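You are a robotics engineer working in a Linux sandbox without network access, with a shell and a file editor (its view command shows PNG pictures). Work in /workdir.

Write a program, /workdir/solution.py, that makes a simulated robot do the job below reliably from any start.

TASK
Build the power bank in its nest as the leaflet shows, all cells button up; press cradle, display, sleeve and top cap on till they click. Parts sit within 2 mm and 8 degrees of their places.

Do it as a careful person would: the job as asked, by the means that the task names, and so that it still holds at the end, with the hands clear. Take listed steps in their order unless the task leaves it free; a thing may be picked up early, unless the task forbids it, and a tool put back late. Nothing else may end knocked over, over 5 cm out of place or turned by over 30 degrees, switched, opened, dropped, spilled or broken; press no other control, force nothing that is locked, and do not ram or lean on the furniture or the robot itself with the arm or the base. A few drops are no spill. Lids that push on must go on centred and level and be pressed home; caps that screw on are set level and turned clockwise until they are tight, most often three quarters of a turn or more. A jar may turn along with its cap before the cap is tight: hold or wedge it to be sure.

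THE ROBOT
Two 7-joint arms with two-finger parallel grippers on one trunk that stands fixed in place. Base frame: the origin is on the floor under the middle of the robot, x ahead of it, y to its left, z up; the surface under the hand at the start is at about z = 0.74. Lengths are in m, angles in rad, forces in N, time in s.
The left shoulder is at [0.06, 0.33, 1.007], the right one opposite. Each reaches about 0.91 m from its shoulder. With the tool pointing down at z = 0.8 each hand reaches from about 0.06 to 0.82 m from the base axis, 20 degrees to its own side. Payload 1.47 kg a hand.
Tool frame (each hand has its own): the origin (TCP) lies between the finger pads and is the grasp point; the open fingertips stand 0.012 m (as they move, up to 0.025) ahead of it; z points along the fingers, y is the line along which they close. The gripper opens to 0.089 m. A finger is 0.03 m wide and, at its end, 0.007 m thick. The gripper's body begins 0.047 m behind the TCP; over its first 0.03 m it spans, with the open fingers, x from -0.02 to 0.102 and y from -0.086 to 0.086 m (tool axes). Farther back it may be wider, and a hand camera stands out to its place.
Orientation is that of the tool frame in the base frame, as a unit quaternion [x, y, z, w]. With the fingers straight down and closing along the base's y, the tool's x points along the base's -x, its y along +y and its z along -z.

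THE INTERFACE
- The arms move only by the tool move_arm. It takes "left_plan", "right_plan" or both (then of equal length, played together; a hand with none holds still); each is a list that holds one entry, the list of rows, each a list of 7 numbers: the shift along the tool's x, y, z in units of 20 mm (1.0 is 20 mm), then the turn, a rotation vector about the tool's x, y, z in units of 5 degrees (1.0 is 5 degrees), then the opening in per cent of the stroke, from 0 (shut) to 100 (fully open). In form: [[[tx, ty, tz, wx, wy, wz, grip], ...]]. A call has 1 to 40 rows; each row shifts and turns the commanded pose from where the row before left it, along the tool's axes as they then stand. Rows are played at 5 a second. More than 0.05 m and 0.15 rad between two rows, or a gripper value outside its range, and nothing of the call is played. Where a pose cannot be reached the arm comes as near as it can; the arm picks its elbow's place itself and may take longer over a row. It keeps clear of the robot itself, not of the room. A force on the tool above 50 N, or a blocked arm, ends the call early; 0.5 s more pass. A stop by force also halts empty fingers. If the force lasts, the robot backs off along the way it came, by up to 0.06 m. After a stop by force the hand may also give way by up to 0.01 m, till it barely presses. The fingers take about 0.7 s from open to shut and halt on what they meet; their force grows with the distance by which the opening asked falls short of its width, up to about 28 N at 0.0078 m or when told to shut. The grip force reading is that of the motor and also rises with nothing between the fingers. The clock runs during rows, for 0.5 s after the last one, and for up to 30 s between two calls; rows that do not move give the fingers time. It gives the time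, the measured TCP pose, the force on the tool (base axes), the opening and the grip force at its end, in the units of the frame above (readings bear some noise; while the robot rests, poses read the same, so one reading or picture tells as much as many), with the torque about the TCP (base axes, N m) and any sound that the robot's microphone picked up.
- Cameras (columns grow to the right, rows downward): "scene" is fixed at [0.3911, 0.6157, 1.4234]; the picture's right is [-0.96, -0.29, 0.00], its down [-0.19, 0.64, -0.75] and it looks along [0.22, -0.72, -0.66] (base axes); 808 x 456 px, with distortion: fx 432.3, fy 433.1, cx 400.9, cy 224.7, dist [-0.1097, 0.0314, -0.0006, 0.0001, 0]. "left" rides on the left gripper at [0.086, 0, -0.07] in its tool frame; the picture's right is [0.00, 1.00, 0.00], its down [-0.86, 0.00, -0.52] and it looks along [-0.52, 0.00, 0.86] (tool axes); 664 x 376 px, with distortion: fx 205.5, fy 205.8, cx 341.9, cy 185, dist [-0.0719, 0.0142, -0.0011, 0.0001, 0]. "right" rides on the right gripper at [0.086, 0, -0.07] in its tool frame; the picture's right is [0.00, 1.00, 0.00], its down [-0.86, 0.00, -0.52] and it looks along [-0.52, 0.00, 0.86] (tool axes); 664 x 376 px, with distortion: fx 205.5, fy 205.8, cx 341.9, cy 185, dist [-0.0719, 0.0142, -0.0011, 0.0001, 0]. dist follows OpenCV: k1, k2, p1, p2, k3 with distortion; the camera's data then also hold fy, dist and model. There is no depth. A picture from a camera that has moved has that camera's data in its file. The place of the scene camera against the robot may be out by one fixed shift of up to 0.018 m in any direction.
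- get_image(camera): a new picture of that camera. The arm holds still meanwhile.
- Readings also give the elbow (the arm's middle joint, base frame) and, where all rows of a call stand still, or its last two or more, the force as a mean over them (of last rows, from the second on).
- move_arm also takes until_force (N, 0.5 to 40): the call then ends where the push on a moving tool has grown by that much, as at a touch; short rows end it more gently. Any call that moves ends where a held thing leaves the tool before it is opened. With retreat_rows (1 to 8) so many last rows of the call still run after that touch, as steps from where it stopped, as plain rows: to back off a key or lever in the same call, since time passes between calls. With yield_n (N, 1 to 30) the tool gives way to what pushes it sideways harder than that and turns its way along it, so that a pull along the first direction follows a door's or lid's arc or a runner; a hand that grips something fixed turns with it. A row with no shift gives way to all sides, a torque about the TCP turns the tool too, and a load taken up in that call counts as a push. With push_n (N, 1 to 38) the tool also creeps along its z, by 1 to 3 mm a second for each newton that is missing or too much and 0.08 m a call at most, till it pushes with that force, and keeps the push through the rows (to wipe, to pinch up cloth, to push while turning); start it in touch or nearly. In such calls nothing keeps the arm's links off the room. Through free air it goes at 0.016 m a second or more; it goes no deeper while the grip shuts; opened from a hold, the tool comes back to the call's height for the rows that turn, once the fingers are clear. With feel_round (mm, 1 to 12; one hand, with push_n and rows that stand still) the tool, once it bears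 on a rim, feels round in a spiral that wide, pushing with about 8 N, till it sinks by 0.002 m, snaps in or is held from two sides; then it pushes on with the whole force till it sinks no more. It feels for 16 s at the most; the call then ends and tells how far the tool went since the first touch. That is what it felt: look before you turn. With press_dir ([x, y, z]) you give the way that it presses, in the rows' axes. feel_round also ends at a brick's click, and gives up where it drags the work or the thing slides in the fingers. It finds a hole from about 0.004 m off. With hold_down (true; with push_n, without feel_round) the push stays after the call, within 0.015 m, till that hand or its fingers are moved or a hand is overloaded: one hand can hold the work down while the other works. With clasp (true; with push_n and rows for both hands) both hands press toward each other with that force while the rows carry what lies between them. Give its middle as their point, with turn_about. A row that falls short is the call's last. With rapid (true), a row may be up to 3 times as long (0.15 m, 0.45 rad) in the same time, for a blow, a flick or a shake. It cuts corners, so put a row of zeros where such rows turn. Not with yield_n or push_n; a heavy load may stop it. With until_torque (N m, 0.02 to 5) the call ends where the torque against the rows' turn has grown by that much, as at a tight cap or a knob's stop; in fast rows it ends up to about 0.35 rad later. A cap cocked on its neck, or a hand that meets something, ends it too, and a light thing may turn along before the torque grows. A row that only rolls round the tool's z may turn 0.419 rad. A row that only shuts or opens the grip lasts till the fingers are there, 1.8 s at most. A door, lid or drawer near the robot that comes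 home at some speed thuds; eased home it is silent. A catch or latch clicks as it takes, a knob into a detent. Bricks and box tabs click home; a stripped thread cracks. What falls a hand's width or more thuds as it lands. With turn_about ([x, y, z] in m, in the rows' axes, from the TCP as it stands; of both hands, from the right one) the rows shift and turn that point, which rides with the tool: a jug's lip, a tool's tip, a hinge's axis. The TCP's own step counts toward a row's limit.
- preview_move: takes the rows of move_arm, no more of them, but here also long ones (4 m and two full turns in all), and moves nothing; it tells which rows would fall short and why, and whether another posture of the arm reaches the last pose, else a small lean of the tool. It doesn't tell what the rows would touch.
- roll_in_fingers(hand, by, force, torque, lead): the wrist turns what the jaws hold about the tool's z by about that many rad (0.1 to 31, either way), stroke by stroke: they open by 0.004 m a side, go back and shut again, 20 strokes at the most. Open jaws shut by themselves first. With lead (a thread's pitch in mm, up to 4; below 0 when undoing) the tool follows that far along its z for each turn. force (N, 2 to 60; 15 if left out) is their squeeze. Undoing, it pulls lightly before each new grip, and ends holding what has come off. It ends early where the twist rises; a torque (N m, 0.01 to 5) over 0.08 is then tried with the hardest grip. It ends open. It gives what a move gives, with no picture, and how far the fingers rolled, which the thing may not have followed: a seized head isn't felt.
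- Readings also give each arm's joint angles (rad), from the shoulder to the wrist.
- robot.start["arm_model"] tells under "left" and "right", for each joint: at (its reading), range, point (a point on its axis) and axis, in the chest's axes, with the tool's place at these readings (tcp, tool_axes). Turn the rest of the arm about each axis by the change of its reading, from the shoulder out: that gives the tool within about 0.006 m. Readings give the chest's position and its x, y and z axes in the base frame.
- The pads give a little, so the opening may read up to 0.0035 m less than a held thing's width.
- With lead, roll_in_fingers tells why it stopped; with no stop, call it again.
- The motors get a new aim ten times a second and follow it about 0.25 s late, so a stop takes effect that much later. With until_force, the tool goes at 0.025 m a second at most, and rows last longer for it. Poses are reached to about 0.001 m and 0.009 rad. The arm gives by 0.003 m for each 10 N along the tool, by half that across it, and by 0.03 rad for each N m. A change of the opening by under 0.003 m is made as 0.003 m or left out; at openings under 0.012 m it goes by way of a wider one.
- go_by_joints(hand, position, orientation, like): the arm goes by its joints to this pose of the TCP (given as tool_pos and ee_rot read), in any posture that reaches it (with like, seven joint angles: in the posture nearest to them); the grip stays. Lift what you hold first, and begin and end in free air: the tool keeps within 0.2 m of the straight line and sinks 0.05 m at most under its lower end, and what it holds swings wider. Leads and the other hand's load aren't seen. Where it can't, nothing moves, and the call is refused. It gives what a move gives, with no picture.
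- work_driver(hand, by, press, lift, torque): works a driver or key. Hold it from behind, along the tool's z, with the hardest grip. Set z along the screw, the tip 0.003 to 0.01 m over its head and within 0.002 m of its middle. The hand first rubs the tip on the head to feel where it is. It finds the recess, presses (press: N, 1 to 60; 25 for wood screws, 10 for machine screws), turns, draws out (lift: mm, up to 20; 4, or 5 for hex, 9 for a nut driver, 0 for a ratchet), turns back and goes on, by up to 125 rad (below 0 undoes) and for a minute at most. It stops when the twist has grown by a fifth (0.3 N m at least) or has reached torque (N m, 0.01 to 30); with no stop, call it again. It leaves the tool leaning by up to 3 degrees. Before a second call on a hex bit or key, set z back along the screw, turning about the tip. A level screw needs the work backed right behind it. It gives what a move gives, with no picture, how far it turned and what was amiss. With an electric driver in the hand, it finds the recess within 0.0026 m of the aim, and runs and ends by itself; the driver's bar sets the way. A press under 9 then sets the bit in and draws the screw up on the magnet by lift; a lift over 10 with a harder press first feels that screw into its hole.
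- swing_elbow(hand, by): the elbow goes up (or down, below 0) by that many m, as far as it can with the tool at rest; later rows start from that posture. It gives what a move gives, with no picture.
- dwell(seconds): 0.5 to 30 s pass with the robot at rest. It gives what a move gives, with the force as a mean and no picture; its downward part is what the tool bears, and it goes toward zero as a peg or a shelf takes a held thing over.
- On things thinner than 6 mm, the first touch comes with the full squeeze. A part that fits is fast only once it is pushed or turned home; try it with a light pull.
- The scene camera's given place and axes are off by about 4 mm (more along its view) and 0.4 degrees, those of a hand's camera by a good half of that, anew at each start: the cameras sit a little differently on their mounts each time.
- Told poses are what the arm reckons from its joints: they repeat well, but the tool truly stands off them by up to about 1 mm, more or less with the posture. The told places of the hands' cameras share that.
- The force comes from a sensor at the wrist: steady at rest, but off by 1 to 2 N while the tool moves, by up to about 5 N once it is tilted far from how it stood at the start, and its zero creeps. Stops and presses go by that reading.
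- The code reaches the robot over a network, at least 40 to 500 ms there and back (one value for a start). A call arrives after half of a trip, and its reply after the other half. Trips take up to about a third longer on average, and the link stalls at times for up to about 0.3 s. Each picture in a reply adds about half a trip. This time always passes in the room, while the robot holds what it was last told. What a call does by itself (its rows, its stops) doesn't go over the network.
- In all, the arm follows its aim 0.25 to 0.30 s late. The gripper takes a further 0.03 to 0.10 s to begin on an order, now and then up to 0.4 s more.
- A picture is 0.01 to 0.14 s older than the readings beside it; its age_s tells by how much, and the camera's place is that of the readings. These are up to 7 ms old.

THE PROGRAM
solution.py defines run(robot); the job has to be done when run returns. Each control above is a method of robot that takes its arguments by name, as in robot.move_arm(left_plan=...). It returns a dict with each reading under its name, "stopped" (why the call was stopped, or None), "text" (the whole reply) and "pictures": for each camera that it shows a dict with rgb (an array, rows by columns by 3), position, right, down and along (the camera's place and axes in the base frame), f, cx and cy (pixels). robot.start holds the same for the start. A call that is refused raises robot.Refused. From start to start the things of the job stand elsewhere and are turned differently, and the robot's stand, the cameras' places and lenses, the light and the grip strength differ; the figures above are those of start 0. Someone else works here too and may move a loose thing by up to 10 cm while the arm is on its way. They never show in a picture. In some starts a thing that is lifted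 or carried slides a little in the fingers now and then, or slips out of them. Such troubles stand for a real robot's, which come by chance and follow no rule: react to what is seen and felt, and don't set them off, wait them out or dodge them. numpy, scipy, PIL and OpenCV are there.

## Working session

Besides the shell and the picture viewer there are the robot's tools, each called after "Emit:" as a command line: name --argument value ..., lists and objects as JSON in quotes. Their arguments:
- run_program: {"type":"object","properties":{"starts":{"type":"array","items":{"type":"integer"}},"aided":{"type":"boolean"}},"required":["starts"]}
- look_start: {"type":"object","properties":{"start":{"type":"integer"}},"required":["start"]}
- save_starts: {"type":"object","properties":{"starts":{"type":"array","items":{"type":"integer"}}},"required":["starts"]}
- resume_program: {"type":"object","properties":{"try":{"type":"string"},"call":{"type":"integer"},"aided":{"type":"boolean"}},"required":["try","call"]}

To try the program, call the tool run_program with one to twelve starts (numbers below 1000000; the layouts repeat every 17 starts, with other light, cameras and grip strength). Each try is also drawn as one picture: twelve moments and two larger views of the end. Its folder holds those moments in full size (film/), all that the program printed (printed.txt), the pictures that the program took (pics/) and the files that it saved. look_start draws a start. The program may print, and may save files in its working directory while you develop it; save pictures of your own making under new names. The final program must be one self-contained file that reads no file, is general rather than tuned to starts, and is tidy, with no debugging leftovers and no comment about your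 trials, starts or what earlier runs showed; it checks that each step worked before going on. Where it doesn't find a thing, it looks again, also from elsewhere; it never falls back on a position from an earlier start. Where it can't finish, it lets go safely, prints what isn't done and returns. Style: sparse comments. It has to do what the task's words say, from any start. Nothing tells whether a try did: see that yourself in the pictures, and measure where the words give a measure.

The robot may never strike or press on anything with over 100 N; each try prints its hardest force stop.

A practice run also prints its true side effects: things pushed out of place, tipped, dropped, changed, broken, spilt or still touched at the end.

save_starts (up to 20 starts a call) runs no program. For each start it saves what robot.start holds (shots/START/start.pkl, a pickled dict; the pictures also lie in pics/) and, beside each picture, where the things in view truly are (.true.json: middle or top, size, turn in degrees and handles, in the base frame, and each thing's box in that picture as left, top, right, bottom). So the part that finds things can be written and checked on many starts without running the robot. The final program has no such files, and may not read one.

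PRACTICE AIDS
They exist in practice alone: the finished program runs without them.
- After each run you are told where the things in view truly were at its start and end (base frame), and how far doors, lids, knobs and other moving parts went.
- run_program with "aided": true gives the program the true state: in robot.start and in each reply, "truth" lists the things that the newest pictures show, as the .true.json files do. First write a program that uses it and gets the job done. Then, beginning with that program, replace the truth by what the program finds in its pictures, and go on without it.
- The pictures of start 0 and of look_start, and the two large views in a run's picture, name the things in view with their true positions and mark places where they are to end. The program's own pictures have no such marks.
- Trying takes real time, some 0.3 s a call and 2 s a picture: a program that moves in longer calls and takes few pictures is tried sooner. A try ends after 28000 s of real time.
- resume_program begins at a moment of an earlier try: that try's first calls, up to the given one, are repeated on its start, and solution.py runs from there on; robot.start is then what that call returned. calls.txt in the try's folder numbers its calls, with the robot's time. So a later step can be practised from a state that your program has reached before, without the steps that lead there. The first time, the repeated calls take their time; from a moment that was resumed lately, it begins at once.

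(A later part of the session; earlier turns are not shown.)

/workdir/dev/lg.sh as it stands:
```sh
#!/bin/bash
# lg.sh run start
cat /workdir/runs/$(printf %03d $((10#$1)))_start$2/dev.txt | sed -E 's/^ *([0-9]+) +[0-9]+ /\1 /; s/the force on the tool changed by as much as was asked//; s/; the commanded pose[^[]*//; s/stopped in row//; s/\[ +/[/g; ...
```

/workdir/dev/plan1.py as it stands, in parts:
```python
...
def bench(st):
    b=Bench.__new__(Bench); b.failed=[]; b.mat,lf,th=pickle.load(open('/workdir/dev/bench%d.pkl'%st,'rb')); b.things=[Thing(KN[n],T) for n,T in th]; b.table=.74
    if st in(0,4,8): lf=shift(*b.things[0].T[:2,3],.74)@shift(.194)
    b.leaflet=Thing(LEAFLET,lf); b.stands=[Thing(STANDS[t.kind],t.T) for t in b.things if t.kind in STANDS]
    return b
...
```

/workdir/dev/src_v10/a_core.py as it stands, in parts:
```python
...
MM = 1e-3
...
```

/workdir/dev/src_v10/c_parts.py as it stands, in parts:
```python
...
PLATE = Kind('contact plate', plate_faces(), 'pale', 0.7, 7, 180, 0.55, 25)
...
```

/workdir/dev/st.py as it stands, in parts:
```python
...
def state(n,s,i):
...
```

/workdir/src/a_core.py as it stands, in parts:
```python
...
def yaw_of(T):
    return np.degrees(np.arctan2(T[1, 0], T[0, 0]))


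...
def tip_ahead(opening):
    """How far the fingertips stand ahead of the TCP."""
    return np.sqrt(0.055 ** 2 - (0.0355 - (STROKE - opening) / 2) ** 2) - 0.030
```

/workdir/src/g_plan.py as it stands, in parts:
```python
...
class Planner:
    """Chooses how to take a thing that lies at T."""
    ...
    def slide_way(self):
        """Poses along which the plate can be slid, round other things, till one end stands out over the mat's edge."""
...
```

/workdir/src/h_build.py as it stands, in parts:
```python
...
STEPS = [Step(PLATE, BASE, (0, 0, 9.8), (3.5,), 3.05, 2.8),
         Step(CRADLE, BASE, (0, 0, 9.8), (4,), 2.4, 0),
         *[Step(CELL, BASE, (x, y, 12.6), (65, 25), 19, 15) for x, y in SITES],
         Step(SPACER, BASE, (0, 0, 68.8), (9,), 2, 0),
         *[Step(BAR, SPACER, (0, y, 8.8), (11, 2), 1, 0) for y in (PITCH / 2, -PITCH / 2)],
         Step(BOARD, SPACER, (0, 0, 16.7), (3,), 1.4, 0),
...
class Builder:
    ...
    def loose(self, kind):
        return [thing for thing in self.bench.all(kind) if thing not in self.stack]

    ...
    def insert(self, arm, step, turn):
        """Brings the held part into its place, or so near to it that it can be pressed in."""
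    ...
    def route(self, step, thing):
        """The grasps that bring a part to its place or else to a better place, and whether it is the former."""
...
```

```bash
cd /workdir; sed -n 1,480p src/f_find.py
```

```text
# ---------------------------------------------------------------- finding things

GRID = 2 * MM
AREA = np.dstack(np.meshgrid(np.arange(0.2, 0.88, GRID), np.arange(-0.56, 0.56, GRID)))
RAYS = np.dstack([*np.meshgrid(np.arange(-450, 450), np.arange(-250, 250)), np.full((500, 900), 200)]) / 800


def ramp(value, zero, one):
    return np.clip((value - zero) / (one - zero), 0, 1)


def tones(colours):
    """How much each pixel looks like the named materials; the colours are balanced on the green mat."""
    total = colours.clip(0).sum(-1) + 0.03
    r, g, b = np.moveaxis((colours.clip(0) + 0.01) / total[..., None], -1, 0)
    glow, grey = np.log(total), ramp(np.maximum(np.maximum(r, g), b), 0.48, 0.41)
    return dict(mat=ramp(g, 0.45, 0.5), teal=ramp((b - r) / g, 0.34, 0.42) * ramp(g - b, 0.05, 0.12),
                red=ramp(r - g, 0.2, 0.4) * ramp(b, 0.27, 0.22), warm=ramp(r - b, 0.08, 0.2) * ramp(g - b, 0.02, 0.07),
                pink=ramp(r - g, 0.08, 0.16) * ramp(b - g, -0.02, 0.02), blue=ramp(b, 0.42, 0.5), grey=grey,
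                pale=grey * ramp(glow, 0.6, 1.2), dark=grey * ramp(glow, 0.6, 0.1),
                black=ramp(g, 0.5, 0.44) * ramp(glow, -0.8, -1.4), dim=ramp(glow, -0.4, -0.8), glow=glow, green=4 * g)


class Thing:
    def __init__(self, kind, T):
        self.kind, self.T, self.lost, self.stuck, self.score = kind, T, False, 0, 0.0

    @property
    def middle(self):
        return apply(self.T, self.kind.shape.middle)

    @property
    def top(self):
        return np.r_[self.middle[:2], apply(self.T, self.kind.shape.corners)[:, 2].max()]

    def turn_over(self):
        self.T = self.kind.turned(self.T, spin('y', 180))

    def take_after(self, poses):
        """A thing that looks the same on its head is taken to have kept the end up that it had in the first pose."""
        if self.kind in (CRADLE, BUTTON, SLEEVE) and self.T[:3, 2] @ (UP / 2 + sum(T[:3, 2] for T in poses[:1])) < 0:
            self.turn_over()


@functools.cache
def dots(kind):
    """Points spread over a kind's faces."""
    points = []
    for a, b, c, d in kind.shape.quads:
        u, v = (np.linspace(0, 1, min(int(norm(side) / (1.5 * MM)) + 2, 90)) for side in (b - a, d - a))
        u, v = u[:, None, None], v[:, None]
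        points.append(((1 - v) * (a + u * (b - a)) + v * (d + u * (c - d))).reshape(-1, 3))
    points = np.concatenate(points)
    points = points[np.argsort(-np.abs(points - kind.shape.middle).sum(1))]
    return points[np.unique(np.round(points / (3.5 * MM)), axis=0, return_index=True)[1]]


def dots_of(things):
    return np.concatenate([np.zeros((0, 3))] + [apply(thing.T, dots(thing.kind)) for thing in things])


def quads_of(things):
    return np.concatenate([np.zeros((0, 4, 3))] + [apply(thing.T, thing.kind.shape.quads) for thing in things])


def merged(things, T):
    """The things as one shape at T."""
    return Shape([(corners, thing.kind.name + shade) for thing in things for corners, (_, shade)
                  in zip(apply(inv(T) @ thing.T, thing.kind.shape.quads) / MM, thing.kind.shape.faces)])


def balanced(picture):
    light = blur(picture.light, 0.7)
    green = (light[..., 1] > 2 * light[..., 0]) & (light[..., 1] > 1.3 * light[..., 2])
    if green.mean() > 0.04:
        return light * np.float32([0.137, 0.55, 0.31]) / np.median(light[green], 0)
    return light * 0.8 / np.median(light[:len(light) // 2], (0, 1))


class View:
    """What a picture shows apart from the hand and the things that are known already."""

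    def __init__(self, picture, known):
        self.picture, self.colours = picture, balanced(picture)
        self.near = self.draw(np.concatenate([picture.hand, quads_of(known)]))

    def draw(self, quads):
        near = rasterize(apply(inv(self.picture.frame), quads), 200, 450, 250, 900, 500)[1]
        return cv2.dilate(near.astype(np.float32), np.ones((5, 5)))

    def locate(self, rays):
        """Where points of the camera's frame lie among the RAYS, and how well they are seen."""
        depth = np.maximum(rays[..., 2], 1e-3)
        spots = (rays[..., :2] / depth[..., None] * 200 + (450, 250)).astype(np.float32)
        free = cv2.remap(self.near, spots, None, cv2.INTER_NEAREST) * (depth + 3 * MM) < 1
        return spots, (free * (0.25 ** 2 / np.einsum('...i,...i', rays, rays)) ** 3).astype(np.float32)

    def at(self, points):
        """Tones at these points, and how well they are seen."""
        rays = apply(inv(self.picture.frame), points)
        colours, inside = self.picture.sample(rays, self.colours)
        return tones(colours), inside * self.locate(rays)[1]


def nearest(views, thing):
    """The pictures that show a thing best."""
    worth = [view.at(apply(thing.T, thing.kind.shape.corners)[None])[1].mean() for view in views]
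    return [views[i].picture for i in np.argsort(worth)[::-1][:3] if worth[i] > 0.05 * max(worth)]


class Traces:
    """Where the views have a kind's colour and differ from the first pictures: from -1 for no to 1 for yes."""

    def __init__(self, bench, kind, views):
        def without(things, others):
            return [t for t in things if not any(o.kind is t.kind and norm(o.middle - t.middle) < 5 * MM for o in others)]

        self.bench, self.kind, self.maps = bench, kind, {}
        gone, come = quads_of(without(bench.at_first, bench.things)), quads_of(without(bench.things, bench.at_first))
        mat = np.array([flat(*(bench.mat + [[0.005], [-0.005]]).T.flat, bench.table + MAT, '')[0][0]])
        for view, earlier in itertools.product(views, bench.first_pictures):
            step = inv(earlier.frame) @ view.picture.frame
            if norm(offsets(step)) < 8:
                now, inside = view.picture.sample(RAYS, view.colours)
                then, tone = earlier.sample(apply(step, RAYS), balanced(earlier))[0], tones(now)
                ratio = np.log((now.clip(0) + 0.03) / (then.clip(0) + 0.03))
                shadow = blur(ratio.mean(2, keepdims=True).clip(-1, 0), 3)
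                change = np.linalg.norm(np.where(view.near[..., None], 2 * (ratio - shadow), ratio) @ VIVID, axis=2)
                bared = 0.4 + 0.6 * (view.draw(mat) > 0) * (view.near == 0)
                unknown = grow(view.draw(gone) > 0, 3) | (earlier is view.picture)
                change = np.where(view.draw(come), 0.45, np.where(unknown, bared, ramp(change, 0.3, 0.7)))
                colour = tone[kind.tone] + tone['grey'] * (kind.tone in ('pale', 'dark')) + tone['dim'] * (kind is SLEEVE)
                self.maps[view] = (inside * (2 * change * np.minimum(colour, 1) - 1)).astype(np.float32)
        face = np.array([(1, a, b) for a in (-0.75, -0.25, 0.25, 0.75) for b in (-0.75, -0.25, 0.25, 0.75)])
        box = np.concatenate([np.roll(side * face, axis, 1) for axis in range(3) for side in (-1, 1)])
        self.box, self.patches = box * kind.size / 2, np.trunc(box) * kind.size.prod() / kind.size / 32

    def cover(self, middles, turns):
        """How much of the outlines of the kind's box at these poses lies on traces, and how much beside them."""
        points = (middles[:, None] + self.box @ turns.transpose(0, 2, 1)).astype(np.float32)
        yes = no = np.full(len(middles), 1e-9)
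        for view in sorted(self.maps, key=lambda view: norm(view.picture.frame[:3, 3] - middles[0]))[:4]:
            spots, weight = view.locate(apply(inv(view.picture.frame), points))
            weight = weight ** 0.25
            area = np.abs(unit(middles[0] - view.picture.frame[:3, 3]) @ turns @ self.patches.T)
            seen = area * weight * cv2.remap(self.maps[view], spots, None, cv2.INTER_LINEAR)
            yes, no = yes + seen.clip(0).sum(1), no - seen.clip(None, 0).sum(1)
        return yes, no

    def seeds(self):
        size, slices = self.kind.size, []
        heights = self.bench.ground(AREA[::2, ::2]) + size.min() / 2 + np.reshape((0, 0.02, 0.05, 0.085), (4, 1, 1))
        for z in heights:
            trace, total = 0, 0.3
            for view, image in self.maps.items():
                spots, weight = view.locate(apply(inv(view.picture.frame), np.dstack([AREA[::2, ::2], z])))
                seen = cv2.remap(image, spots, None, cv2.INTER_LINEAR)
                trace, total = trace + weight ** 0.25 * seen.clip(0), total + weight ** 0.25 * np.abs(seen)
            share = (trace / total) ** 2
            slices.append(blur(share, np.median(size) / 6 / GRID) - 0.9 * blur(share, size.max() / 3 / GRID))
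        for spot in peaks(np.max(slices, 0).clip(0) ** 0.5, 5, 0.3 * size.max() + 0.004):
            yield np.r_[AREA[::2, ::2][spot], heights[(np.argmax(slices, 0)[spot], *spot)]]

    def guesses(self):
        """Breeds poses that cover the traces, one brood for each side that may be up."""
        random, size = np.random.default_rng(0), self.kind.size
        known = dots_of(self.bench.things + self.bench.stands)
        for seed in self.seeds() if self.maps else ():
            floor, broods = self.bench.ground(seed[:2], margin=-0.03), []
            perch = known[np.linalg.norm(known[:, :2] - seed[:2], axis=1) < size.max() / 2, 2].max(initial=floor + 2 * MM)
            for rest in (UPRIGHT, ON_SIDE, ON_END)[:3 if self.kind.period else 2]:
                turns = Rotation.from_rotvec(np.outer(random.uniform(0, 7, 1200), UP)).as_matrix() @ rest[0][:3, :3]
                middles = seed + random.normal(0, size.max() / 6, (1200, 3)) * (1, 1, 0.5)
                for spread in (1, 1, 1, 0.7, 0.7, 0.5, 0.5, 0.3, 0):
                    depth = np.abs(turns[:, 2]) @ size / 2
                    middles[:, 2] = np.clip(middles[:, 2] - depth, floor - 2 * MM, perch) + depth
                    yes, no = self.cover(middles, turns)
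                    worth = yes * (1 - 0.1 * np.arccos(np.abs(turns[:, 2]).max(1) - 1e-9)) - 0.6 * no
                    best = np.repeat(np.argsort(-worth)[:50], 12)
                    noise = random.normal(0, spread, (600, 6)) * (np.arange(600) % 12 > 0)[:, None]
                    middles = middles[best] + noise[:, :3] * size.max() / 25
                    turns = Rotation.from_rotvec(0.13 * noise[:, 3:]).as_matrix() @ turns[best]
                broods.append((worth.max(), pose(middles[0], turns[0])))
            yield [T @ flip @ pose(-self.kind.shape.middle) for worth, T in broods for flip in UPRIGHT + HALF_TURNS
                   if all(worth >= other - 0.4 * abs(other) for other, _ in broods)]

    def share(self, T):
        yes, no = self.cover(apply(T, [self.kind.shape.middle]), T[None, :3, :3])
        return yes[0] / (yes[0] + no[0])


def slice_through(views, z):
    """Tones and edge directions on a surface of height z, averaged over the views."""
    sums, total = {}, 0.003
    for view in views:
        seen, weight = view.at(np.dstack([AREA, np.broadcast_to(z, AREA.shape[:2])]))
        weight = cv2.erode(weight, np.ones((3, 3)))
        slopes = [cv2.Sobel(seen[name], -1, 1, 0) + 1j * cv2.Sobel(seen[name], -1, 0, 1) for name in ('glow', 'green')]
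        edge = sum(s * s for s in slopes) / (sum(np.abs(s) ** 2 for s in slopes) + 0.1)
        for name, value in dict(seen, cos=edge.real, sin=edge.imag).items():
            sums[name] = sums.get(name, 0) + value * weight
        total = total + weight
    return {name: (value / total).astype(np.float32) for name, value in sums.items()}


def peaks(score, count, spacing):
    score = score.copy()
    for _ in range(count):
        row, column = np.unravel_index(score.argmax(), score.shape)
        if score[row, column] < 0.15:
            return
        yield row, column
        cv2.circle(score, (int(column), int(row)), int(spacing / GRID), 0, -1)


def outline_scores(layers, kind, size):
    """For each spot, how well an oblong of that size and the kind's tone suits, and at which turn."""
    n = int(norm(size[:2]) / 2 / GRID) + 5
    spots = (np.arange(-n, n + 1) + 1j * np.arange(-n, n + 1)[:, None]) * GRID
    best, turn = np.zeros(layers['glow'].shape, np.float32), np.zeros(layers['glow'].shape)
    padded = [fft.next_fast_len(side + 2 * n, True) for side in best.shape]
    spectra = {name: fft.rfft2(layers.get(name, layers[kind.tone]), padded) for name in ('tone', 'cos', 'sin')}

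    def mean(weights, **factors):
        product = sum(spectra[name] * fft.rfft2((factor * weights / weights.sum()).astype(np.float32), padded)
                      for name, factor in factors.items())
        return fft.irfft2(product, padded)[n:n + best.shape[0], n:n + best.shape[1]]

    for yaw in np.arange(0, 180, 5 if n > 15 else 15):
        local, facing = spots * np.exp(-1j * np.radians(yaw)), np.exp(2j * np.radians(yaw))
        x, y = np.abs(local.real) - size[0] / 2, np.abs(local.imag) - size[1] / 2
        out = np.maximum(x, y)
        inside, outside = mean(out < -GRID / 2, tone=1), mean((out > GRID) & (out < 4 * GRID), tone=1)
        edges = np.minimum(*(mean(np.exp(-(out / GRID) ** 2) * (s * x > s * y), cos=s * facing.real, sin=s * facing.imag)
                             for s in (-1, 1)))
        score = np.minimum(inside / kind.share, 1) ** 2 * (edges + 0.5 * (inside - outside))
        turn[score > best] = yaw
        best = np.maximum(best, score)
    return best, turn


class Bench:
    """The table with its mat, the leaflet and everything that has been found on it."""

    def __init__(self, pictures):
        self.table, self.things, self.stands, self.decoys, self.failed = 0.74, [], [], [], []
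        self.first_pictures, self.at_first = pictures, []
        views = [View(picture, []) for picture in pictures]
        green = slice_through(views, self.table + MAT)['mat'] > 0.5
        outlines, _ = cv2.findContours(cv2.morphologyEx(green.astype(np.uint8), cv2.MORPH_CLOSE, np.ones((5, 5))),
                                       cv2.RETR_EXTERNAL, cv2.CHAIN_APPROX_NONE)
        rim = AREA[0, 0] + max(outlines, key=cv2.contourArea)[:, 0] * GRID
        middle = (rim.min(0) + rim.max(0)) / 2
        self.mat = np.array([[self.commonest(rim[side * (rim[:, i] - middle[i]) > 0, i]) for i in (0, 1)] for side in (-1, 1)])
        self.leaflet = self.find_leaflet(slice_through(views, self.table))

    @staticmethod
    def commonest(values):
        return values[np.argmax((np.abs(values - values[:, None]) < GRID / 2).sum(1))]

    def find_leaflet(self, layers):
        """The leaflet's foot is the long step from dull to bright behind the mat."""
        glow, green = layers['glow'], layers['mat']
        step = (np.roll(glow, -1, 1) - np.roll(glow, 1, 1)).clip(-0.4, 0.4) * (1 - np.roll(green, 2, 1))
        step[np.abs(AREA[..., 0] - self.mat[1, 0] - 0.03) > 0.05] = 0
        best = (-1, None)
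        for yaw in np.arange(-10, 10.1, 0.5):
            line = np.zeros((211, 41), np.float32)
            line[np.arange(211), np.round(20 - (np.arange(211) - 105) * np.tan(np.radians(yaw))).astype(int)] = 1
            score = cv2.filter2D(step, -1, line, borderType=cv2.BORDER_CONSTANT)
            if score.max() > best[0]:
                best = score.max(), shift(*AREA.reshape(-1, 2)[score.argmax()], self.table) @ spin('z', yaw)
        return Thing(LEAFLET, best[1])

    def ground(self, xy, soft=1e-6, margin=0.0):
        inside = np.minimum(xy - self.mat[0], self.mat[1] - xy).min(-1) + margin
        return self.table + MAT * ramp(inside, -soft, soft)

    def grounded(self, kind, T):
        """T made level and put on the ground, or on a stand."""
        middle = apply(T, kind.shape.middle)
        level = levelled(pose(middle, T[:3, :3]), 60) @ pose(-kind.shape.middle)
        gap = apply(level, kind.shape.corners)[:, 2].min() - self.ground(middle[:2])
        near = not self.stands or any(norm((stand.middle - middle)[:2]) < 0.03 for stand in self.stands)
        return raised(level, STAND * (kind in STANDS and near and gap > STAND / 2) - gap)

    def settled(self, kind, T):
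        level = self.grounded(kind, T)
        change = offsets(inv(T) @ level)
        return level if norm(change[:3]) < 3.7 and norm(change[3:]) < 2.5 else T

    def lies_flat(self, kind, T):
        even = np.ptp(self.ground(apply(T, kind.shape.corners)[:, :2], 2 * MM)) == 0
        return even and norm(offsets(inv(T) @ self.grounded(kind, T))) < 0.8

    def unrest(self, kind, T):
        """How unlikely it is that a thing lies like this: sunk into something, or with nothing to bear it."""
        points, middle = apply(T, dots(kind)), apply(T, kind.shape.middle)
        gaps = points[:, 2] - self.ground(points[:, :2], 3 * MM)
        others = dots_of(self.around(middle))
        touching = cKDTree(others).query(points, distance_upper_bound=4.5 * MM)[0] < 1
        core = (kind.size / 2 - 2.6 * MM) * (1 if kind.period else (0.75, 0.75, 1)) * (kind in (CELL, DISPLAY, BUTTON))
        pierced = (np.abs(apply(inv(T), others) - kind.shape.middle) < core).all(1).any()
        feet = (points - middle)[(gaps < 3 * MM) | touching, :2]
        overhang = -(feet @ np.transpose(circle(0, 0, 1))).max(0, initial=-1).min()
        return ramp(-gaps.min(), 2 * MM, 6 * MM) + ramp(overhang, 0, 6 * MM) + 2 * pierced

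    def novelty(self, thing, pictures):
        """The share of the edges round a thing that it explains and the other things do not."""
        others = [other for other in self.around(thing.middle) if other is not thing]
        shapes, left = (merged(others + [thing], thing.T), merged(others, thing.T)), np.ones(2)
        for picture in pictures:
            window = Window(picture, thing.kind.shape, thing.T)
            window.valid &= grow(window.draw(quads_of([thing]), 1)[1] > window.draw(quads_of(others), 1)[1], 4)
            both, bare = (window.compare(shape, thing.T) or dict(left=0, whole=0) for shape in shapes)
            left += both['left'], bare['left'] + both['whole'] - bare['whole']
        return 1 - left[0] / left[1]

    def ceiling(self, carried):
        """The height above which the way is free."""
        tops = [thing.top[2] for thing in self.things if thing is not carried and not thing.lost]
        return max(tops + [self.table + MAT + CELL.size[2]]) + 0.02

    def has_room_for(self, tool):
        """Whether the hand keeps to the table's width."""
        return np.abs(gripper_corners(tool, STROKE / 2)[:, 1] - self.mat[:, 1].mean()).max() < 0.52

    def all(self, kind):
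        return [thing for thing in self.things if thing.kind is kind]

    def around(self, point):
        return [other for other in self.things + self.stands if norm(other.middle - point) < 0.18] + [self.leaflet]

    def missing(self):
        return [kind for kind in KINDS if len(self.all(kind)) < kind.count]

    def outline_guesses(self, kind, rests, views):
        size = np.abs(rests[0][:3, :3]) @ kind.size
        ground = self.ground(AREA, max(size[:2]) / 2)
        layers = slice_through(views, ground + (kind.level if rests is UPRIGHT else size[2]))
        score, turn = outline_scores(layers, kind, size)
        turns = (0, 90) if kind is SLEEVE and rests is not UPRIGHT else (0, 180) if kind.period == 360 else (0,)
        for spot in peaks(score, 5, min(size[:2]) / 2 + 0.008):
            middle = shift(*AREA[spot], ground[spot] + size[2] / 2)
            yield (score[spot] * (1 if rests is kind.rests[0] else 0.85),
                   [middle @ spin('z', turn[spot] + yaw) @ rest @ pose(-kind.shape.middle)
                    for yaw in turns for rest in rests])

    def cell_guesses(self, views):
        """Teal spots near the ground, each with the rod through it that is teal in all views; then pale tops."""
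        ground = self.ground(AREA, 0.005)
        score = blur(slice_through(views, ground + 0.012)['teal'] ** 2
                     + 0.5 * slice_through(views, ground + 0.04)['teal'] ** 2, 2.5)
        turns = np.array([spin('z', yaw) @ spin('y', tilt) for tilt in range(0, 91, 15)
                          for yaw in (range(0, 360, 15) if tilt else [0])])
        probes = [(x, y, z) for z in (-26, -13, 0, 13, 26) for x, y in circle(0, 0, 4.5, 4)]
        probes = np.array(probes + [(x, y, 32) for x, y in circle(0, 0, 4.5, 4)]) * MM
        shifts = np.array(list(itertools.product(range(-30, 31, 3), range(-30, 31, 3), [0]))) * MM
        axes = turns[:, :3, 2]
        for spot in peaks(score, 4, 0.014):
            foot = np.r_[AREA[spot], ground[spot]]
            middles = foot + shifts[:, None] + np.outer(0.0325 * axes[:, 2] + 0.009 * np.hypot(*axes[:, :2].T), UP)
            near = np.linalg.norm(np.cross(middles - foot - 0.012 * UP, axes), axis=2) < 0.007 + 0.007 * axes[:, 2] ** 50
            middles, chosen = middles[near], turns[np.nonzero(near)[1]]
            seen = [view.at(middles[:, None] + probes @ chosen[:, :3, :3].transpose(0, 2, 1)) for view in views]
            teal, pale = (sum(tone[name] * w ** 0.3 for tone, w in seen) / (sum(w ** 0.3 for _, w in seen) + 0.1)
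                          for name in ('teal', 'pale'))
            stance, teal = np.digitize(chosen[:, 2, 2], (0.01, 0.99)), teal[:, :-4].mean(1)
            worth = teal * (1 + 0.7 * pale[:, -4:].mean(1) * (stance == 2))
            best = [i for i in (np.argmax(worth * (stance == k)) for k in range(3)) if worth[i] > worth.max() - 0.2]
            yield teal.max(), [pose(middles[i]) @ chosen[i] @ flip @ pose(-CELL.shape.middle)
                               for i in best for flip in UPRIGHT + FLIPPED]
        tops = slice_through(views, ground + CELL.size[2])['pale']
        for spot in peaks(blur(tops, 1.5) - 1.5 * blur(tops, 6), 2, 0.014):
            yield 0.4, [shift(*AREA[spot], ground[spot])]

    def guesses(self, kind, views, rests):
        return self.cell_guesses(views) if kind is CELL else self.outline_guesses(kind, rests, views)

    def views(self, pictures):
        return [View(picture, self.things + self.stands + [self.leaflet]) for picture in pictures]

    def examine(self, kind, poses, views, tumbled=False):
        """The best fit from these poses in the nearest views; a thing that has tumbled is tried in other ways too."""
        pictures = nearest(views, Thing(kind, poses[0]))
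        zooms, cover = (0.5, 1.0) if kind.size.max() > 0.05 else (1.0,), quads_of(self.things)

        def attempt(T, pictures, zooms, rounds, free=tumbled):
            leeway = (5, 5, 5, 15, 15, 15) if free else (5, 5, 4, 8, 8, 8)
            if not free and self.lies_flat(kind, T):
                leeway = (5, 5, 5 if kind in STANDS and not self.stands else 0.3 if tumbled else 1, 0.5, 0.5, 8)
            match = fit(kind.shape, T, pictures, leeway, zooms, cover, rounds)
            match.T, match.score = kind.unrolled(match.T), match.score * min(1, match.contrast / kind.contrast)
            if tumbled and rounds > 4:
                match.score = min(match.score, (match.score + 2 * self.novelty(Thing(kind, match.T), pictures)) / 2.5)
                match.score -= 0.02 * free + 0.15 * self.unrest(kind, match.T)
            return match

        def sift(poses):
            if len(poses) > 4:
                rough = sorted((attempt(T, pictures[:2], zooms[:1], 4) for T in poses), key=lambda match: -match.score)
                poses = [match.T for match in rough[:3]]
            return [attempt(T, pictures, zooms, 8) for T in poses]

        best, random = Match(kind.shape, poses[0], []), np.random.default_rng(len(views))
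        if not tumbled:
            return best_of(sift(poses))
        while True:
            matches = sift(poses)
            matches.append(attempt(self.grounded(kind, best_of(matches).T), pictures, zooms, 8, free=False))
            before, best = best, best_of([best, *matches])
            if best.score < before.score + 0.02:
                return best
            scatter = np.repeat([kind.size.max() / 40, 0.2], 3)
            turns = [twist(random.normal(0, scatter)) for _ in range(8)] + HALF_TURNS + ON_SIDE + ON_END
            poses = [kind.turned(best.T, turn) for turn in turns]

    def is_taken(self, thing):
        return any(norm(other.middle - thing.middle) < 0.008 for other in self.all(thing.kind))

    def follow(self, nest, pictures):
        """Moves all things along with the nest if the mat under them has slid."""
        others = [thing for thing in self.things if thing is not nest]
        match = fit(NEST.shape, nest.T, nearest(self.views(pictures), nest), (5, 5, 0, 0, 0, 2), cover=quads_of(others))
        log('  follow', round(float(match.score), 2), offsets(inv(nest.T) @ match.T), quiet=norm((match.T - nest.T)[:2, 3]) < 1.5 * MM)
        if match.score > NEST.good / 2 and norm((match.T - nest.T)[:2, 3]) > 2 * MM:
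            correction = match.T @ inv(nest.T)
            for thing in self.things + self.stands:
                thing.T = correction @ thing.T

    def confirm(self, thing, views):
        """Adds a thing if it is seen where it is thought to lie."""
        kind, pictures = thing.kind, nearest(views, thing)
        match = fit(kind.shape, thing.T, pictures, (2, 2, 1, 1, 1, 3), cover=quads_of(self.things))
        seen = Thing(kind, match.T)
        log('  confirm', kind.name, round(float(match.score), 2), round(self.novelty(seen, pictures), 2), offsets(inv(thing.T) @ match.T), quiet=True)
        if (match.score > kind.good - 0.08 and norm(seen.middle - thing.middle) < 4 * MM and not match.reversed
                and self.novelty(seen, pictures) > kind.good / 2):
            self.things.append(thing)

    def search(self, kind, pictures):
        """Adds the things of this kind that lie as they usually do."""
        while kind in self.missing():
            views, best = self.views(pictures), (0, None)
            for hint, poses in self.guesses(kind, views, kind.rests[0]):
                if 0.9 * hint < best[0]:
                    continue
                match = self.examine(kind, poses, views)
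                thing = Thing(kind, self.settled(kind, match.T))
                log('  found', kind.name, round(float(hint), 2), round(float(match.score), 2), thing.middle / MM, round(tilt_of(thing.T)), quiet=True)
                if match.score > kind.good and hint * match.score > best[0] and not self.is_taken(thing):
                    best = hint * match.score, thing
                    if kind.count > 1 and match.score > 0.55:
                        break
            if not best[1]:
                return
            self.things.append(best[1])

    def likeliest(self, kind, pictures, hunches):
        """Where a missing thing of this kind seems to be, however it lies."""
        views, best = self.views(pictures), (0.1, None)
        traces = Traces(self, kind, views)
        guesses = [*traces.guesses(), *(poses for rests in kind.rests for _, poses in self.guesses(kind, views, rests))]
        guesses = [(max(map(traces.share, poses)), poses) for poses in guesses]
        guesses += [(max(traces.share(T), 0.7), [T]) for T in hunches if self.unrest(kind, T) < 1]
        for share, poses in sorted(guesses, key=lambda guess: -guess[0]):
            weight = min(1, 0.3 + share)
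            if share < 0.25 or best[0] > weight * (kind.good + 0.2):
                break
            if best[1] and best[0] > kind.good and norm(Thing(kind, poses[0]).middle - best[1].middle) < 3 * MM:
                continue
            match = self.examine(kind, poses, views, tumbled=True)
            thing = Thing(kind, match.T)
            doubt = 0.2 * sum(d.kind is kind and norm(d.middle - thing.middle) < 0.012 for d in self.decoys)
            log('  likely', kind.name, round(float(share), 2), round(float(match.score), 2), thing.middle / MM, round(tilt_of(thing.T)), len(poses), quiet=True)
            if weight * (match.score - doubt) > best[0] and not self.is_taken(thing):
                best = weight * (match.score - doubt), thing
        return best[1]
```

```bash
cd /workdir; cat src/a_core.py; sed -n 1,162p src/c_parts.py; cat /tmp/g.py; cat dev/exp9.py
```

```text
"""Builds the power bank in its nest: plate, cradle, cells, spacer, bars, board, display, button, sleeve, cap."""
import collections
import contextlib
import functools
import itertools
import re

import cv2
import numpy as np
from numpy.linalg import inv
from scipy import fft, ndimage
from scipy.optimize import least_squares
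from scipy.spatial import cKDTree
from scipy.spatial.transform import Rotation

MM = 1e-3
UP = np.array([0.0, 0.0, 1.0])
UNITS = np.repeat([MM, np.pi / 180], 3)
STROKE = 0.0888
MAT, STAND = 0.006, 0.008


class Trouble(Exception):
    """A step did not work out."""


# ---------------------------------------------------------------- geometry

def unit(v):
    return np.asarray(v, float) / np.linalg.norm(v)


def norm(v):
    return float(np.linalg.norm(v))


def pose(p=(0, 0, 0), R=None):
    T = np.eye(4)
    T[:3, 3] = p
    if R is not None:
        T[:3, :3] = R
    return T


def shift(x=0.0, y=0.0, z=0.0):
    return pose((x, y, z))


def raised(T, height):
    return shift(z=height) @ T


def spin(axis, degrees):
    return pose(R=Rotation.from_euler(axis, degrees, degrees=True).as_matrix())


def twist(v):
    return pose(v[:3], Rotation.from_rotvec(v[3:]).as_matrix())


def apply(T, points):
    return np.asarray(points, float) @ T[:3, :3].T + T[:3, 3]


def rotvec(T):
    return Rotation.from_matrix(T[:3, :3]).as_rotvec()


def offsets(T):
    """A small displacement in mm and degrees."""
    return np.r_[T[:3, 3], rotvec(T)] / UNITS


def yaw_of(T):
    return np.degrees(np.arctan2(T[1, 0], T[0, 0]))


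def tilt_of(T):
    return np.degrees(np.arccos(np.clip(T[2, 2], -1, 1)))


def wrap(degrees, period=360.0):
    return (degrees + period / 2) % period - period / 2


def levelled(T, limit=2.5):
    """T with the axis that is within `limit` degrees of the vertical made vertical."""
    axis = T[:3, np.abs(T[2, :3]).argmax()]
    turn = np.cross(axis * np.sign(axis[2]), UP)
    turn = turn * np.arcsin(norm(turn)) / (norm(turn) + 1e-12)
    return pose(T[:3, 3], Rotation.from_rotvec(turn).as_matrix() @ T[:3, :3]) if norm(turn) < np.radians(limit) else T


def downward(p, yaw=0.0, pitch=0.0):
    """Tool pose with the fingers down; pitch swings them away from the camera's side."""
    return pose(p) @ spin('z', yaw) @ spin('y', 180 - pitch)


def tip_ahead(opening):
    """How far the fingertips stand ahead of the TCP."""
    return np.sqrt(0.055 ** 2 - (0.0355 - (STROKE - opening) / 2) ** 2) - 0.030


# ---------------------------------------------------------------- the parts, in mm

PITCH = 20.4
SITES = [((i - 1.5) * PITCH, (j - 0.5) * PITCH) for i in range(4) for j in range(2)]
CORNERS = list(itertools.product((-1, 1), repeat=2))


def base_faces():
    faces = prism(oblong(0, 0, 43.8, 23.5), 3.5, 9.8, 'base')
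    for x in (-PITCH, PITCH):
        faces += prism(circle(x, 0, 1.5, 8), 9.8, 12.5, 'pin', facets=1)
    return faces


def nest_faces():
    faces = prism(oblong(0, 0, 61.6, 41.7), 0, 3.5, 'nest') + base_faces()
    for i, j in CORNERS:
        faces += block(i * 44.2, i * 49.9, j * 9.8, j * 29.6, 3.5, 8.3, 'stop')
        faces += block(i * 30.3, i * 44.2, j * 23.9, j * 29.6, 3.5, 8.3, 'stop')
    return faces


def rack_faces():
    tube = grille(14.8, 14.8, [(0, 0, 10, 10)], 0, 20.1, 'rack', 'well')
    return [face for i in range(4) for j in range(2) for face in moved(tube, (i - 1.5) * 41.5, (j - 0.5) * 45.5)]


def plate_faces():
    faces = prism(oblong(0, 0, 39.5, 19.2), 0, 1.55, 'plate')
    for x, y in SITES:
        faces += prism(circle(x, y, 4.37), 1.55, 3.5, 'pad', facets=1)
    for x in (-PITCH, PITCH):
        faces += lid(circle(x, 0, 1.7, 10), 1.57, 'eye')
    return faces


def cradle_faces():
    return grille(41.45, 21.1, [(x, y, 9.56, 9.56) for x, y in SITES], 0, 28, 'cradle', 'pocket')


def cell_faces():
    side, end = circle(0, 0, 9, 20), circle(0, 0, 8.4, 20)
    return (lid(end[::-1], 0, 'foot') + band(end, 0, side, 0.5, 'wrap') + band(side, 0.5, side, 63.7, 'wrap')
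            + band(side, 63.7, end, 64.2, 'shoulder') + lid(end, 64.2, 'shoulder')
            + lid(circle(0, 0, 7.1, 20), 64.22, 'ring') + prism(circle(0, 0, 3.6, 12), 64.2, 65.3, 'pole', facets=1))


def spacer_faces():
    faces = grille(41.3, 20.9, [(x, y, 9.7, 9.7) for x, y in SITES], 0, 8, 'rib', 'bay', 'spacer')
    faces += grille(41.3, 20.9, [(0, y, 39.8, 5.7) for y in (-PITCH / 2, PITCH / 2)], 8, 10.4, 'spacer', 'spacer')
    for i, j in CORNERS:
        faces += block(i * 39.3, i * 41.3, j * 12, j * 20.9, 10.4, 19.7, 'spacer')
        faces += block(i * 32.5, i * 39.3, j * 18.75, j * 20.9, 10.4, 19.7, 'spacer')
        faces += block(i * 33.5, i * 39.3, j * 16.1, j * 18.75, 10.4, 16.7, 'ledge')
    return faces


def bar_faces():
    return prism(oblong(0, 0, 39, 4.95), 0, 1.15, 'bar') + prism(oblong(0, 0, 6.9, 1.1), 1.15, 7.6, 'bar')


def board_faces():
    faces = prism(oblong(0, 0, 38.7, 18.35), 0, 1.6, 'border') + lid(oblong(0, 0, 38.2, 17.85), 1.62, 'board')
    for y in (-8, 8):
        faces += prism(oblong(-26, y, 7.05, 3.35), 1.6, 11.8, 'port') + lid(oblong(-26, y, 6.55, 2.85), 11.82, 'mouth')
    for x, half_x, half_y in ((6, 12.35, 7.3), (28.9, 4.87, 4.87)):
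        faces += grille(half_x + 1.15, half_y + 1.15, [(0, 0, half_x, half_y)], 1.6, 4.1, 'socket', 'socket', x=x)
    return faces


def display_faces():
    faces = prism(oblong(0, 0, 12, 6.9), 0, 9.5, 'screen', 'case')
    for i, j in CORNERS:
        faces += band(circle(i * 3.5, j * 2, 2.75, 10), 9.52, circle(i * 3.5, j * 2, 1.4, 10), 9.52, 'digit')
    return faces


def button_faces():
    return prism(circle(0, 0, 4.25), 0, 10.1, 'button', facets=1)


def sleeve_faces():
    return grille(43.65, 23.2, [(0, 0, 42.15, 21.7)], 0, 82, 'rim', 'lining', 'sleeve')


def cap_faces():
    holes = [(-26.2, -7.85, 6.5, 2.8), (-26.2, 7.85, 6.5, 2.8), (6.2, 0, 9.9, 4.75), (29.2, 0, 3.6, 3.6)]
    outline, hole = oblong(0, 0, 43.55, 23.3), circle(29.2, 0, 3.6)
    faces = grille(43.55, 23.3, holes, 11.3, 12.95, 'cap', 'window') + walls(outline, 4, 11.3, 'cap')
    faces += band(circle(29.2, 0, 5.4), 12.95, hole, 12.95, 'cap') + walls(hole[::-1], 11.3, 12.95, 'window')
    faces += grille(41.95, 21.7, [(0, 0, 40.75, 20.5)], 0, 11.3, 'lip', 'lip')
    faces += band(oblong(0, 0, 41.95, 21.7), 4, outline, 4, 'lip') + lid(oblong(-26.2, 0, 6.5, 2.2), 12.97, 'print')
    for i, hole in enumerate(holes):
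        faces += lid(oblong(*hole), 11.3, f'view{i}')
    return faces


def finger_faces(opening):
    tip, y = tip_ahead(opening) / MM - 0.9, opening / 2 / MM
    layers = ((bevelled(tip - 37.7, tip - 0.3, 14.7, 1.7), 0, 1.5), (bevelled(tip - 38, tip, 16.1, 1.7), 1.5, 6.9),
              (bevelled(tip - 48, tip - 7.8, 7.8, 3), 6.9, 14))
    return [(np.roll(corners, -1, 1), shade) for side in (-1, 1) for outline, y0, y1 in layers
            for corners, shade in prism(outline, *sorted((side * (y + y0), side * (y + y1))), 'finger')]


def linkage_faces(opening):
    tip, y = tip_ahead(opening) / MM, opening / 2 / MM
    link = [(y + 4, tip - 38), (y + 1, tip - 46), (13, -76), (50, -76), (y + 42, tip - 64), (y + 17, tip - 38)]
    return block(-22, 22, -48, 48, -90, -47, 'body') + [
        (np.roll(corners, 1, 1), shade) for side in (-1, 1)
        for corners, shade in prism([(side * a, b) for a, b in link[::side]], -15, 15.5, 'link')]


def leaflet_faces():
    return [(apply(spin('y', 28), corners), shade) for corners, shade in block(0, 2, -225, 225, 0, 300, 'page')]


UPRIGHT, FLIPPED = [np.eye(4)], [spin('x', 180)]
ON_SIDE, ON_END = [spin('x', 90), spin('x', -90)], [spin('y', 90), spin('y', -90)]
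HALF_TURNS = [spin(axis, 180) for axis in 'xyz']
TUMBLES = (UPRIGHT, ON_SIDE, FLIPPED, ON_END)


class Kind:
    """A sort of thing. `tone` covers `share` of it from above, its outline is sharpest `level` mm up, `period` is
    the turn that leaves it looking the same, `good` the score that tells it from others and `contrast` the least
    step in colour round its outline."""

    def __init__(self, name, faces, tone='', share=1, level=0, period=180, good=1, contrast=1, rests=(UPRIGHT,), count=1):
        self.name, self.shape, self.tone, self.share, self.level = name, Shape(faces), tone, share, level * MM
        self.period, self.good, self.contrast, self.rests, self.count = period, good, contrast, rests, count
        self.size = self.shape.high - self.shape.low
        self.small = self.size.max() < 0.03

    def turned(self, T, turn):
        return T @ pose(self.shape.middle) @ turn @ pose(-self.shape.middle)

    def unrolled(self, T):
        """A round thing's pose with its y axis level."""
        return T if self.period else T @ spin('z', np.degrees(np.arctan2(T[2, 1], T[2, 0])))


BASE, LEAFLET = Kind('base', base_faces()), Kind('leaflet', leaflet_faces())
NEST = Kind('nest', nest_faces(), 'grey', 0.9, 3.5, 180, 0.6)
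RACK = Kind('rack', rack_faces(), 'pink', 0.4, 20, 180, 0.6)
PLATE = Kind('contact plate', plate_faces(), 'pale', 0.7, 7, 180, 0.55, 25)
CRADLE = Kind('cradle', cradle_faces(), 'black', 0.75, 28, 180, 0.5, 5, (UPRIGHT, ON_SIDE[:1], ON_END[:1]))
CELL = Kind('cell', cell_faces(), 'teal', 0.9, 9, 0, 0.36, 9, count=8)
SPACER = Kind('spacer', spacer_faces(), 'pale', 0.5, 10, 180, 0.6, 20, TUMBLES)
BAR = Kind('contact bar', bar_faces(), 'warm', 0.8, 7, 180, 0.55, 30, count=2)
BOARD = Kind('charging board', board_faces(), 'blue', 0.7, 7, 360, 0.4, 25)
DISPLAY = Kind('display', display_faces(), 'grey', 0.8, 10, 180, 0.35, 24, TUMBLES)
BUTTON = Kind('button', button_faces(), 'red', 0.6, 8, 0, 0.5, 35, (UPRIGHT, ON_SIDE[:1]))
SLEEVE = Kind('sleeve', sleeve_faces(), 'grey', 0.9, 82, 180, 0.5, 7, (ON_SIDE[:1], UPRIGHT, ON_END[:1]))
CAP = Kind('top cap', cap_faces(), 'dark', 0.8, 13, 360, 0.45, 20, TUMBLES[:3])
STANDS = {kind: Kind('stand', prism(oblong(0, 0, *kind.size[:2] / MM * 0.35), -STAND / MM, 0, 'stand'))
          for kind in (PLATE, BAR, BOARD)}
LOOK_ALIKES = {CELL: FLIPPED, SPACER: FLIPPED, BOARD: [spin('z', 180)], DISPLAY: FLIPPED + ON_SIDE, CAP: HALF_TURNS,
               BUTTON: [spin('z', yaw) @ spin('y', 90) for yaw in range(0, 180, 45)], SLEEVE: [spin('y', 90)]}
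KINDS = (NEST, RACK, CELL, BOARD, BAR, BUTTON, SPACER, PLATE, CRADLE, SLEEVE, CAP, DISPLAY)
import sys; sys.path.insert(0,'/workdir/dev')
from st import *
rng=np.random.default_rng(0); ims=[]
for n,s,st in [(33,82,94)]+[(46,s,44) for s in (105,108,110,111,113,114,115)]:
    st=st if n==33 else min(int(f.split('state')[-1][:-4]) for f in glob.glob(rundir(n,s)+'/state*'))
    B=state(n,s,st); t,=B.loose(PLATE)
    if n!=33:
        pts=dots_of([o for o in B.bench.things+B.bench.stands if o is not t])
        for _ in range(3000):
            T=shift(*(t.middle[:2]+(.04,-.05)+rng.normal(0,.04,2)),B.bench.table+MAT)@spin('z',-90+rng.normal(0,30))
            q=np.abs(apply(inv(T),pts))
            if not ((q[:,0]<.04)&(q[:,1]<.02)).any(): break
        t.T=T
    t0=time.time(); P=Planner(B.bench,B.arms,t); W=P.slide_way(); print(s,len(W),round(time.time()-t0,1),B.bench.mat.ravel(),W[-1][:2,3],yaw_of(W[-1]))
    t.T=W[-1]; g,d=B.route(STEPS[0],t); print('   ',d,[(x.arm.hand,round(x.cost,1),x.hold[:3,3]/MM) for x in g])
    im=np.full((400,300,3),255,np.uint8); px=lambda p:np.round((np.asarray(p)[...,:2]-(.36,t.middle[1]-.2))*1000).astype(np.int32)
    cv2.rectangle(im,tuple(px(B.bench.mat[0]).tolist()),tuple(px(B.bench.mat[1]).tolist()),(200,240,200),-1)
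    for p in P.points: cv2.circle(im,tuple(px(p).tolist()),1,(0,0,0) if p[2]>.78 else (130,130,130),-1)
    for i,T in enumerate(W):
        if i%3==0 or i==len(W)-1: cv2.polylines(im,[px(apply(T,np.c_[oblong(0,0,39.5,19.2),np.zeros(4)]*MM))],True,(255,0,0) if i==0 else (0,0,255),1)
    ims.append(cv2.resize(im,None,fx=.75,fy=.75,interpolation=cv2.INTER_AREA))
sheet(ims)
def build(self):
    cell = min(self.bench.all(CELL), key=lambda t: norm(t.middle[:2] - (0.673, -0.21))); cell.stuck = 1
    P = Planner(self.bench, self.arms, cell); g, = P.best(P.free_places(np.eye(4)))
    log('free', self.pick(cell, g, self.sight(cell, g))); g.arm.look(); self.set_down(g.arm, g.goal); g.arm.look()
Builder.build = build
```

```bash
cd /workdir; cat dev/st.py | head -40; cat > /tmp/h.py <<'E'
import sys; sys.path.insert(0,'/workdir/dev')
from st import *
B=state(33,82,94); t,=B.loose(PLATE)
print(B.bench.mat.ravel(), B.bench.table, t.T.round(4), tip_ahead(0.079), tip_ahead(.0888), tip_ahead(.0384), tip_ahead(.054))
def show():
    g,d=B.route(STEPS[0],t); print('   ',d,[(x.arm.hand,round(x.cost,1),x.hold[:3,3]/MM,x.hold[:3,2],x.width,x.opening) for x in g])
show()
P=Planner(B.bench,B.arms,t); W=P.slide_way(); print([(*(T[:2,3]/MM).round(), round(yaw_of(T))) for T in W])
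t.T=W[-1]; show()
E
python3 /tmp/h.py; W=150 dev/lg.sh 33 82 | head -60
```

```text
import sys; sys.path.insert(0,'/workdir/dev')
from slips import *
class A:
    def __init__(s,h): s.hand=h; s.side=1 if h=='left' else -1; s.chain=Chain(pickle.load(open('/workdir/shots/0/start.pkl','rb')),h); s.load=None
arms=[A('left'),A('right')]
def state(n,s,i):
    d=pickle.load(open(rundir(n,s)+'/state%d.pkl'%i,'rb')); b=Bench.__new__(Bench); b.failed=[]; vars(b).update(d['bench']); b.leaflet=Thing(LEAFLET,b.leaflet)
    def thing(x):
        t=Thing(KN[x['kind']],x['T']); vars(t).update(dict(x,kind=t.kind)); return t
    b.things,b.decoys=[thing(x) for x in b.things],[thing(x) for x in b.decoys]
    b.at_first=[thing(x) for x in getattr(b,'at_first',[])]
    b.stands=[Thing(STANDS[KN[x[0]]],x[1]) for x in b.stands if isinstance(x,tuple)]
    B=Builder.__new__(Builder); B.arms,B.bench,B.stack,B.parked=arms,b,[b.things[k] for k in d['stack']],set(); B.nest,=b.all(NEST); B.handled=None
    for a,x in zip(arms,d['arms']): vars(a).update({k:v for k,v in x.items() if k!='chain'})
    return B
def desc(t): return '%s %s yaw %.0f tilt %.0f'%(t.kind.name,(t.middle/MM).round(1),yaw_of(t.T),tilt_of(t.T))
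@functools.cache
def allshots(n,s):
    d=rundir(n,s); L=read(d); fs=sorted(glob.glob(d+'/pics/*.png'),key=lambda f:int(os.path.basename(f).split('_')[0]))
    k=sum(1 for x in L if x[1]=='get_image'); fs=fs[len(fs)-k:]; out=[]; last=L[0][3]
    for c,name,kw,r in L:
        if name!='get_image': last=r
        else:
            h=kw['camera']; p=dict(r['pictures'][h],file=fs[len(out)]); out.append((c,h,p,toolof(last,h),dict(last,truth=r.get('truth',[]))))
    return out
@functools.cache
def mounts(n,s):
    M={}
    for l in open(rundir(n,s)+'/quiet.txt'):
        if 'calibrate' in l: M[l.split()[3]]=twist(np.array(l[l.index('[')+1:l.index(']')].split(),float)*UNITS)@CAMERA
    return M
def load(n,s,x):
    x[2]['rgb']=cv2.imread(x[2]['file'])[:,:,::-1]; p=rawpic(x,mounts(n,s)[x[1]]); del x[2]['rgb']; p.call,p.truth,p.file=x[0],x[4]['truth'],x[2]['file']; return p
def picat(n,s,c): return load(n,s,next(x for x in allshots(n,s) if x[0]==c))
def surveys(n,s):
    """lists of the calls of the first-round surveys"""
    c=[x[0] for x in allshots(n,s) if any(norm((x[3][0,3]-a,abs(x[3][1,3])-b))<.012 for a,b,_ in OUTLOOKS[0]) and x[3][2,3]>.91]
    return [c[i:i+8] for i in range(0,len(c)-7,8)]
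def truthof(ps):
    out=[]
[ 0.448 -0.372  0.738  0.304] 0.7402829461502042 [[-0.055  0.998 -0.018  0.528]
 [-0.997 -0.054  0.061  0.062]
 [ 0.06   0.021  0.998  0.748]
 [ 0.     0.     0.     1.   ]] 0.0157016411083891 0.01200892762258994 0.024026937725545768 0.02193640341802655
    False []
[(np.float64(528.0), np.float64(63.0), -93), (np.float64(524.0), np.float64(60.0), -106), (np.float64(520.0), np.float64(56.0), -120), (np.float64(516.0), np.float64(52.0), -130), (np.float64(512.0), np.float64(48.0), -140), (np.float64(508.0), np.float64(44.0), -145), (np.float64(504.0), np.float64(40.0), -150), (np.float64(500.0), np.float64(36.0), -150), (np.float64(496.0), np.float64(33.0), -150), (np.float64(492.0), np.float64(33.0), -155), (np.float64(488.0), np.float64(33.0), -165), (np.float64(484.0), np.float64(33.0), -175), (np.float64(480.0), np.float64(32.0), -180), (np.float64(476.0), np.float64(32.0), -180), (np.float64(472.0), np.float64(31.0), 175), (np.float64(468.0), np.float64(29.0), 170), (np.float64(464.0), np.float64(28.0), 165), (np.float64(460.0), np.float64(28.0), 165), (np.float64(456.0), np.float64(28.0), 165)]
    True [('right', np.float64(6.2), array([ 0.   , 12.   , 14.002]), array([ 0.,  0., -1.]), np.float64(0.079), 0.0888)]
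1 elbow [28.02 -1.78 4.41 107.2 0.11 74.71 -147.59] 
2 elbow [41.6 -15.99 -30.02 122.78 -8.31 71.28 -164.73] 
36 HUNT spacer True 0.79 [634.73 -54.33 755.51] 0 [634.23 -54.52 755.85] 0.0
42 nest right [570.2 -34.55 746.28] -89.92
50 nest left [569.88 -34.14 745.69] -89.94
50 == STEP 0 contact plate cpu 44
50 grasp left direct 1.7 [-0. 0. 22.23] 0 38
53 sight contact plate 0.79 [-0.92 0.11 0.19 0. -0. -0.14] [495.27 95.05 756.22] 0.0 1
55 last look 0.75 [0.2 -0.03 0.23 0.01 -0.06 -0.02]
58 gripped 38.4 [-0.05 -0.25 0.21] [0.2 -0.2 0.]
60 TROUBLE the contact plate slipped out of the fingers
94 HUNT contact plate True 0.67 [527.52 62.79 750.23] 3 [527.67 62.6 749.61] 3.7
94 == STEP 0 contact plate cpu 66
94 TROUBLE the contact plate cannot be taken hold of
120 == STEP 0 contact plate cpu 73
120 TROUBLE the contact plate cannot be taken hold of
146 == STEP 0 contact plate cpu 81
146 TROUBLE the contact plate cannot be taken hold of
172 == STEP 0 contact plate cpu 88
172 TROUBLE the contact plate cannot be taken hold of
198 == STEP 0 contact plate cpu 95
198 TROUBLE the contact plate cannot be taken hold of
224 == STEP 0 contact plate cpu 103
224 TROUBLE the contact plate cannot be taken hold of
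250 == STEP 0 contact plate cpu 110
250 TROUBLE the contact plate cannot be taken hold of
252 END cpu 115
```

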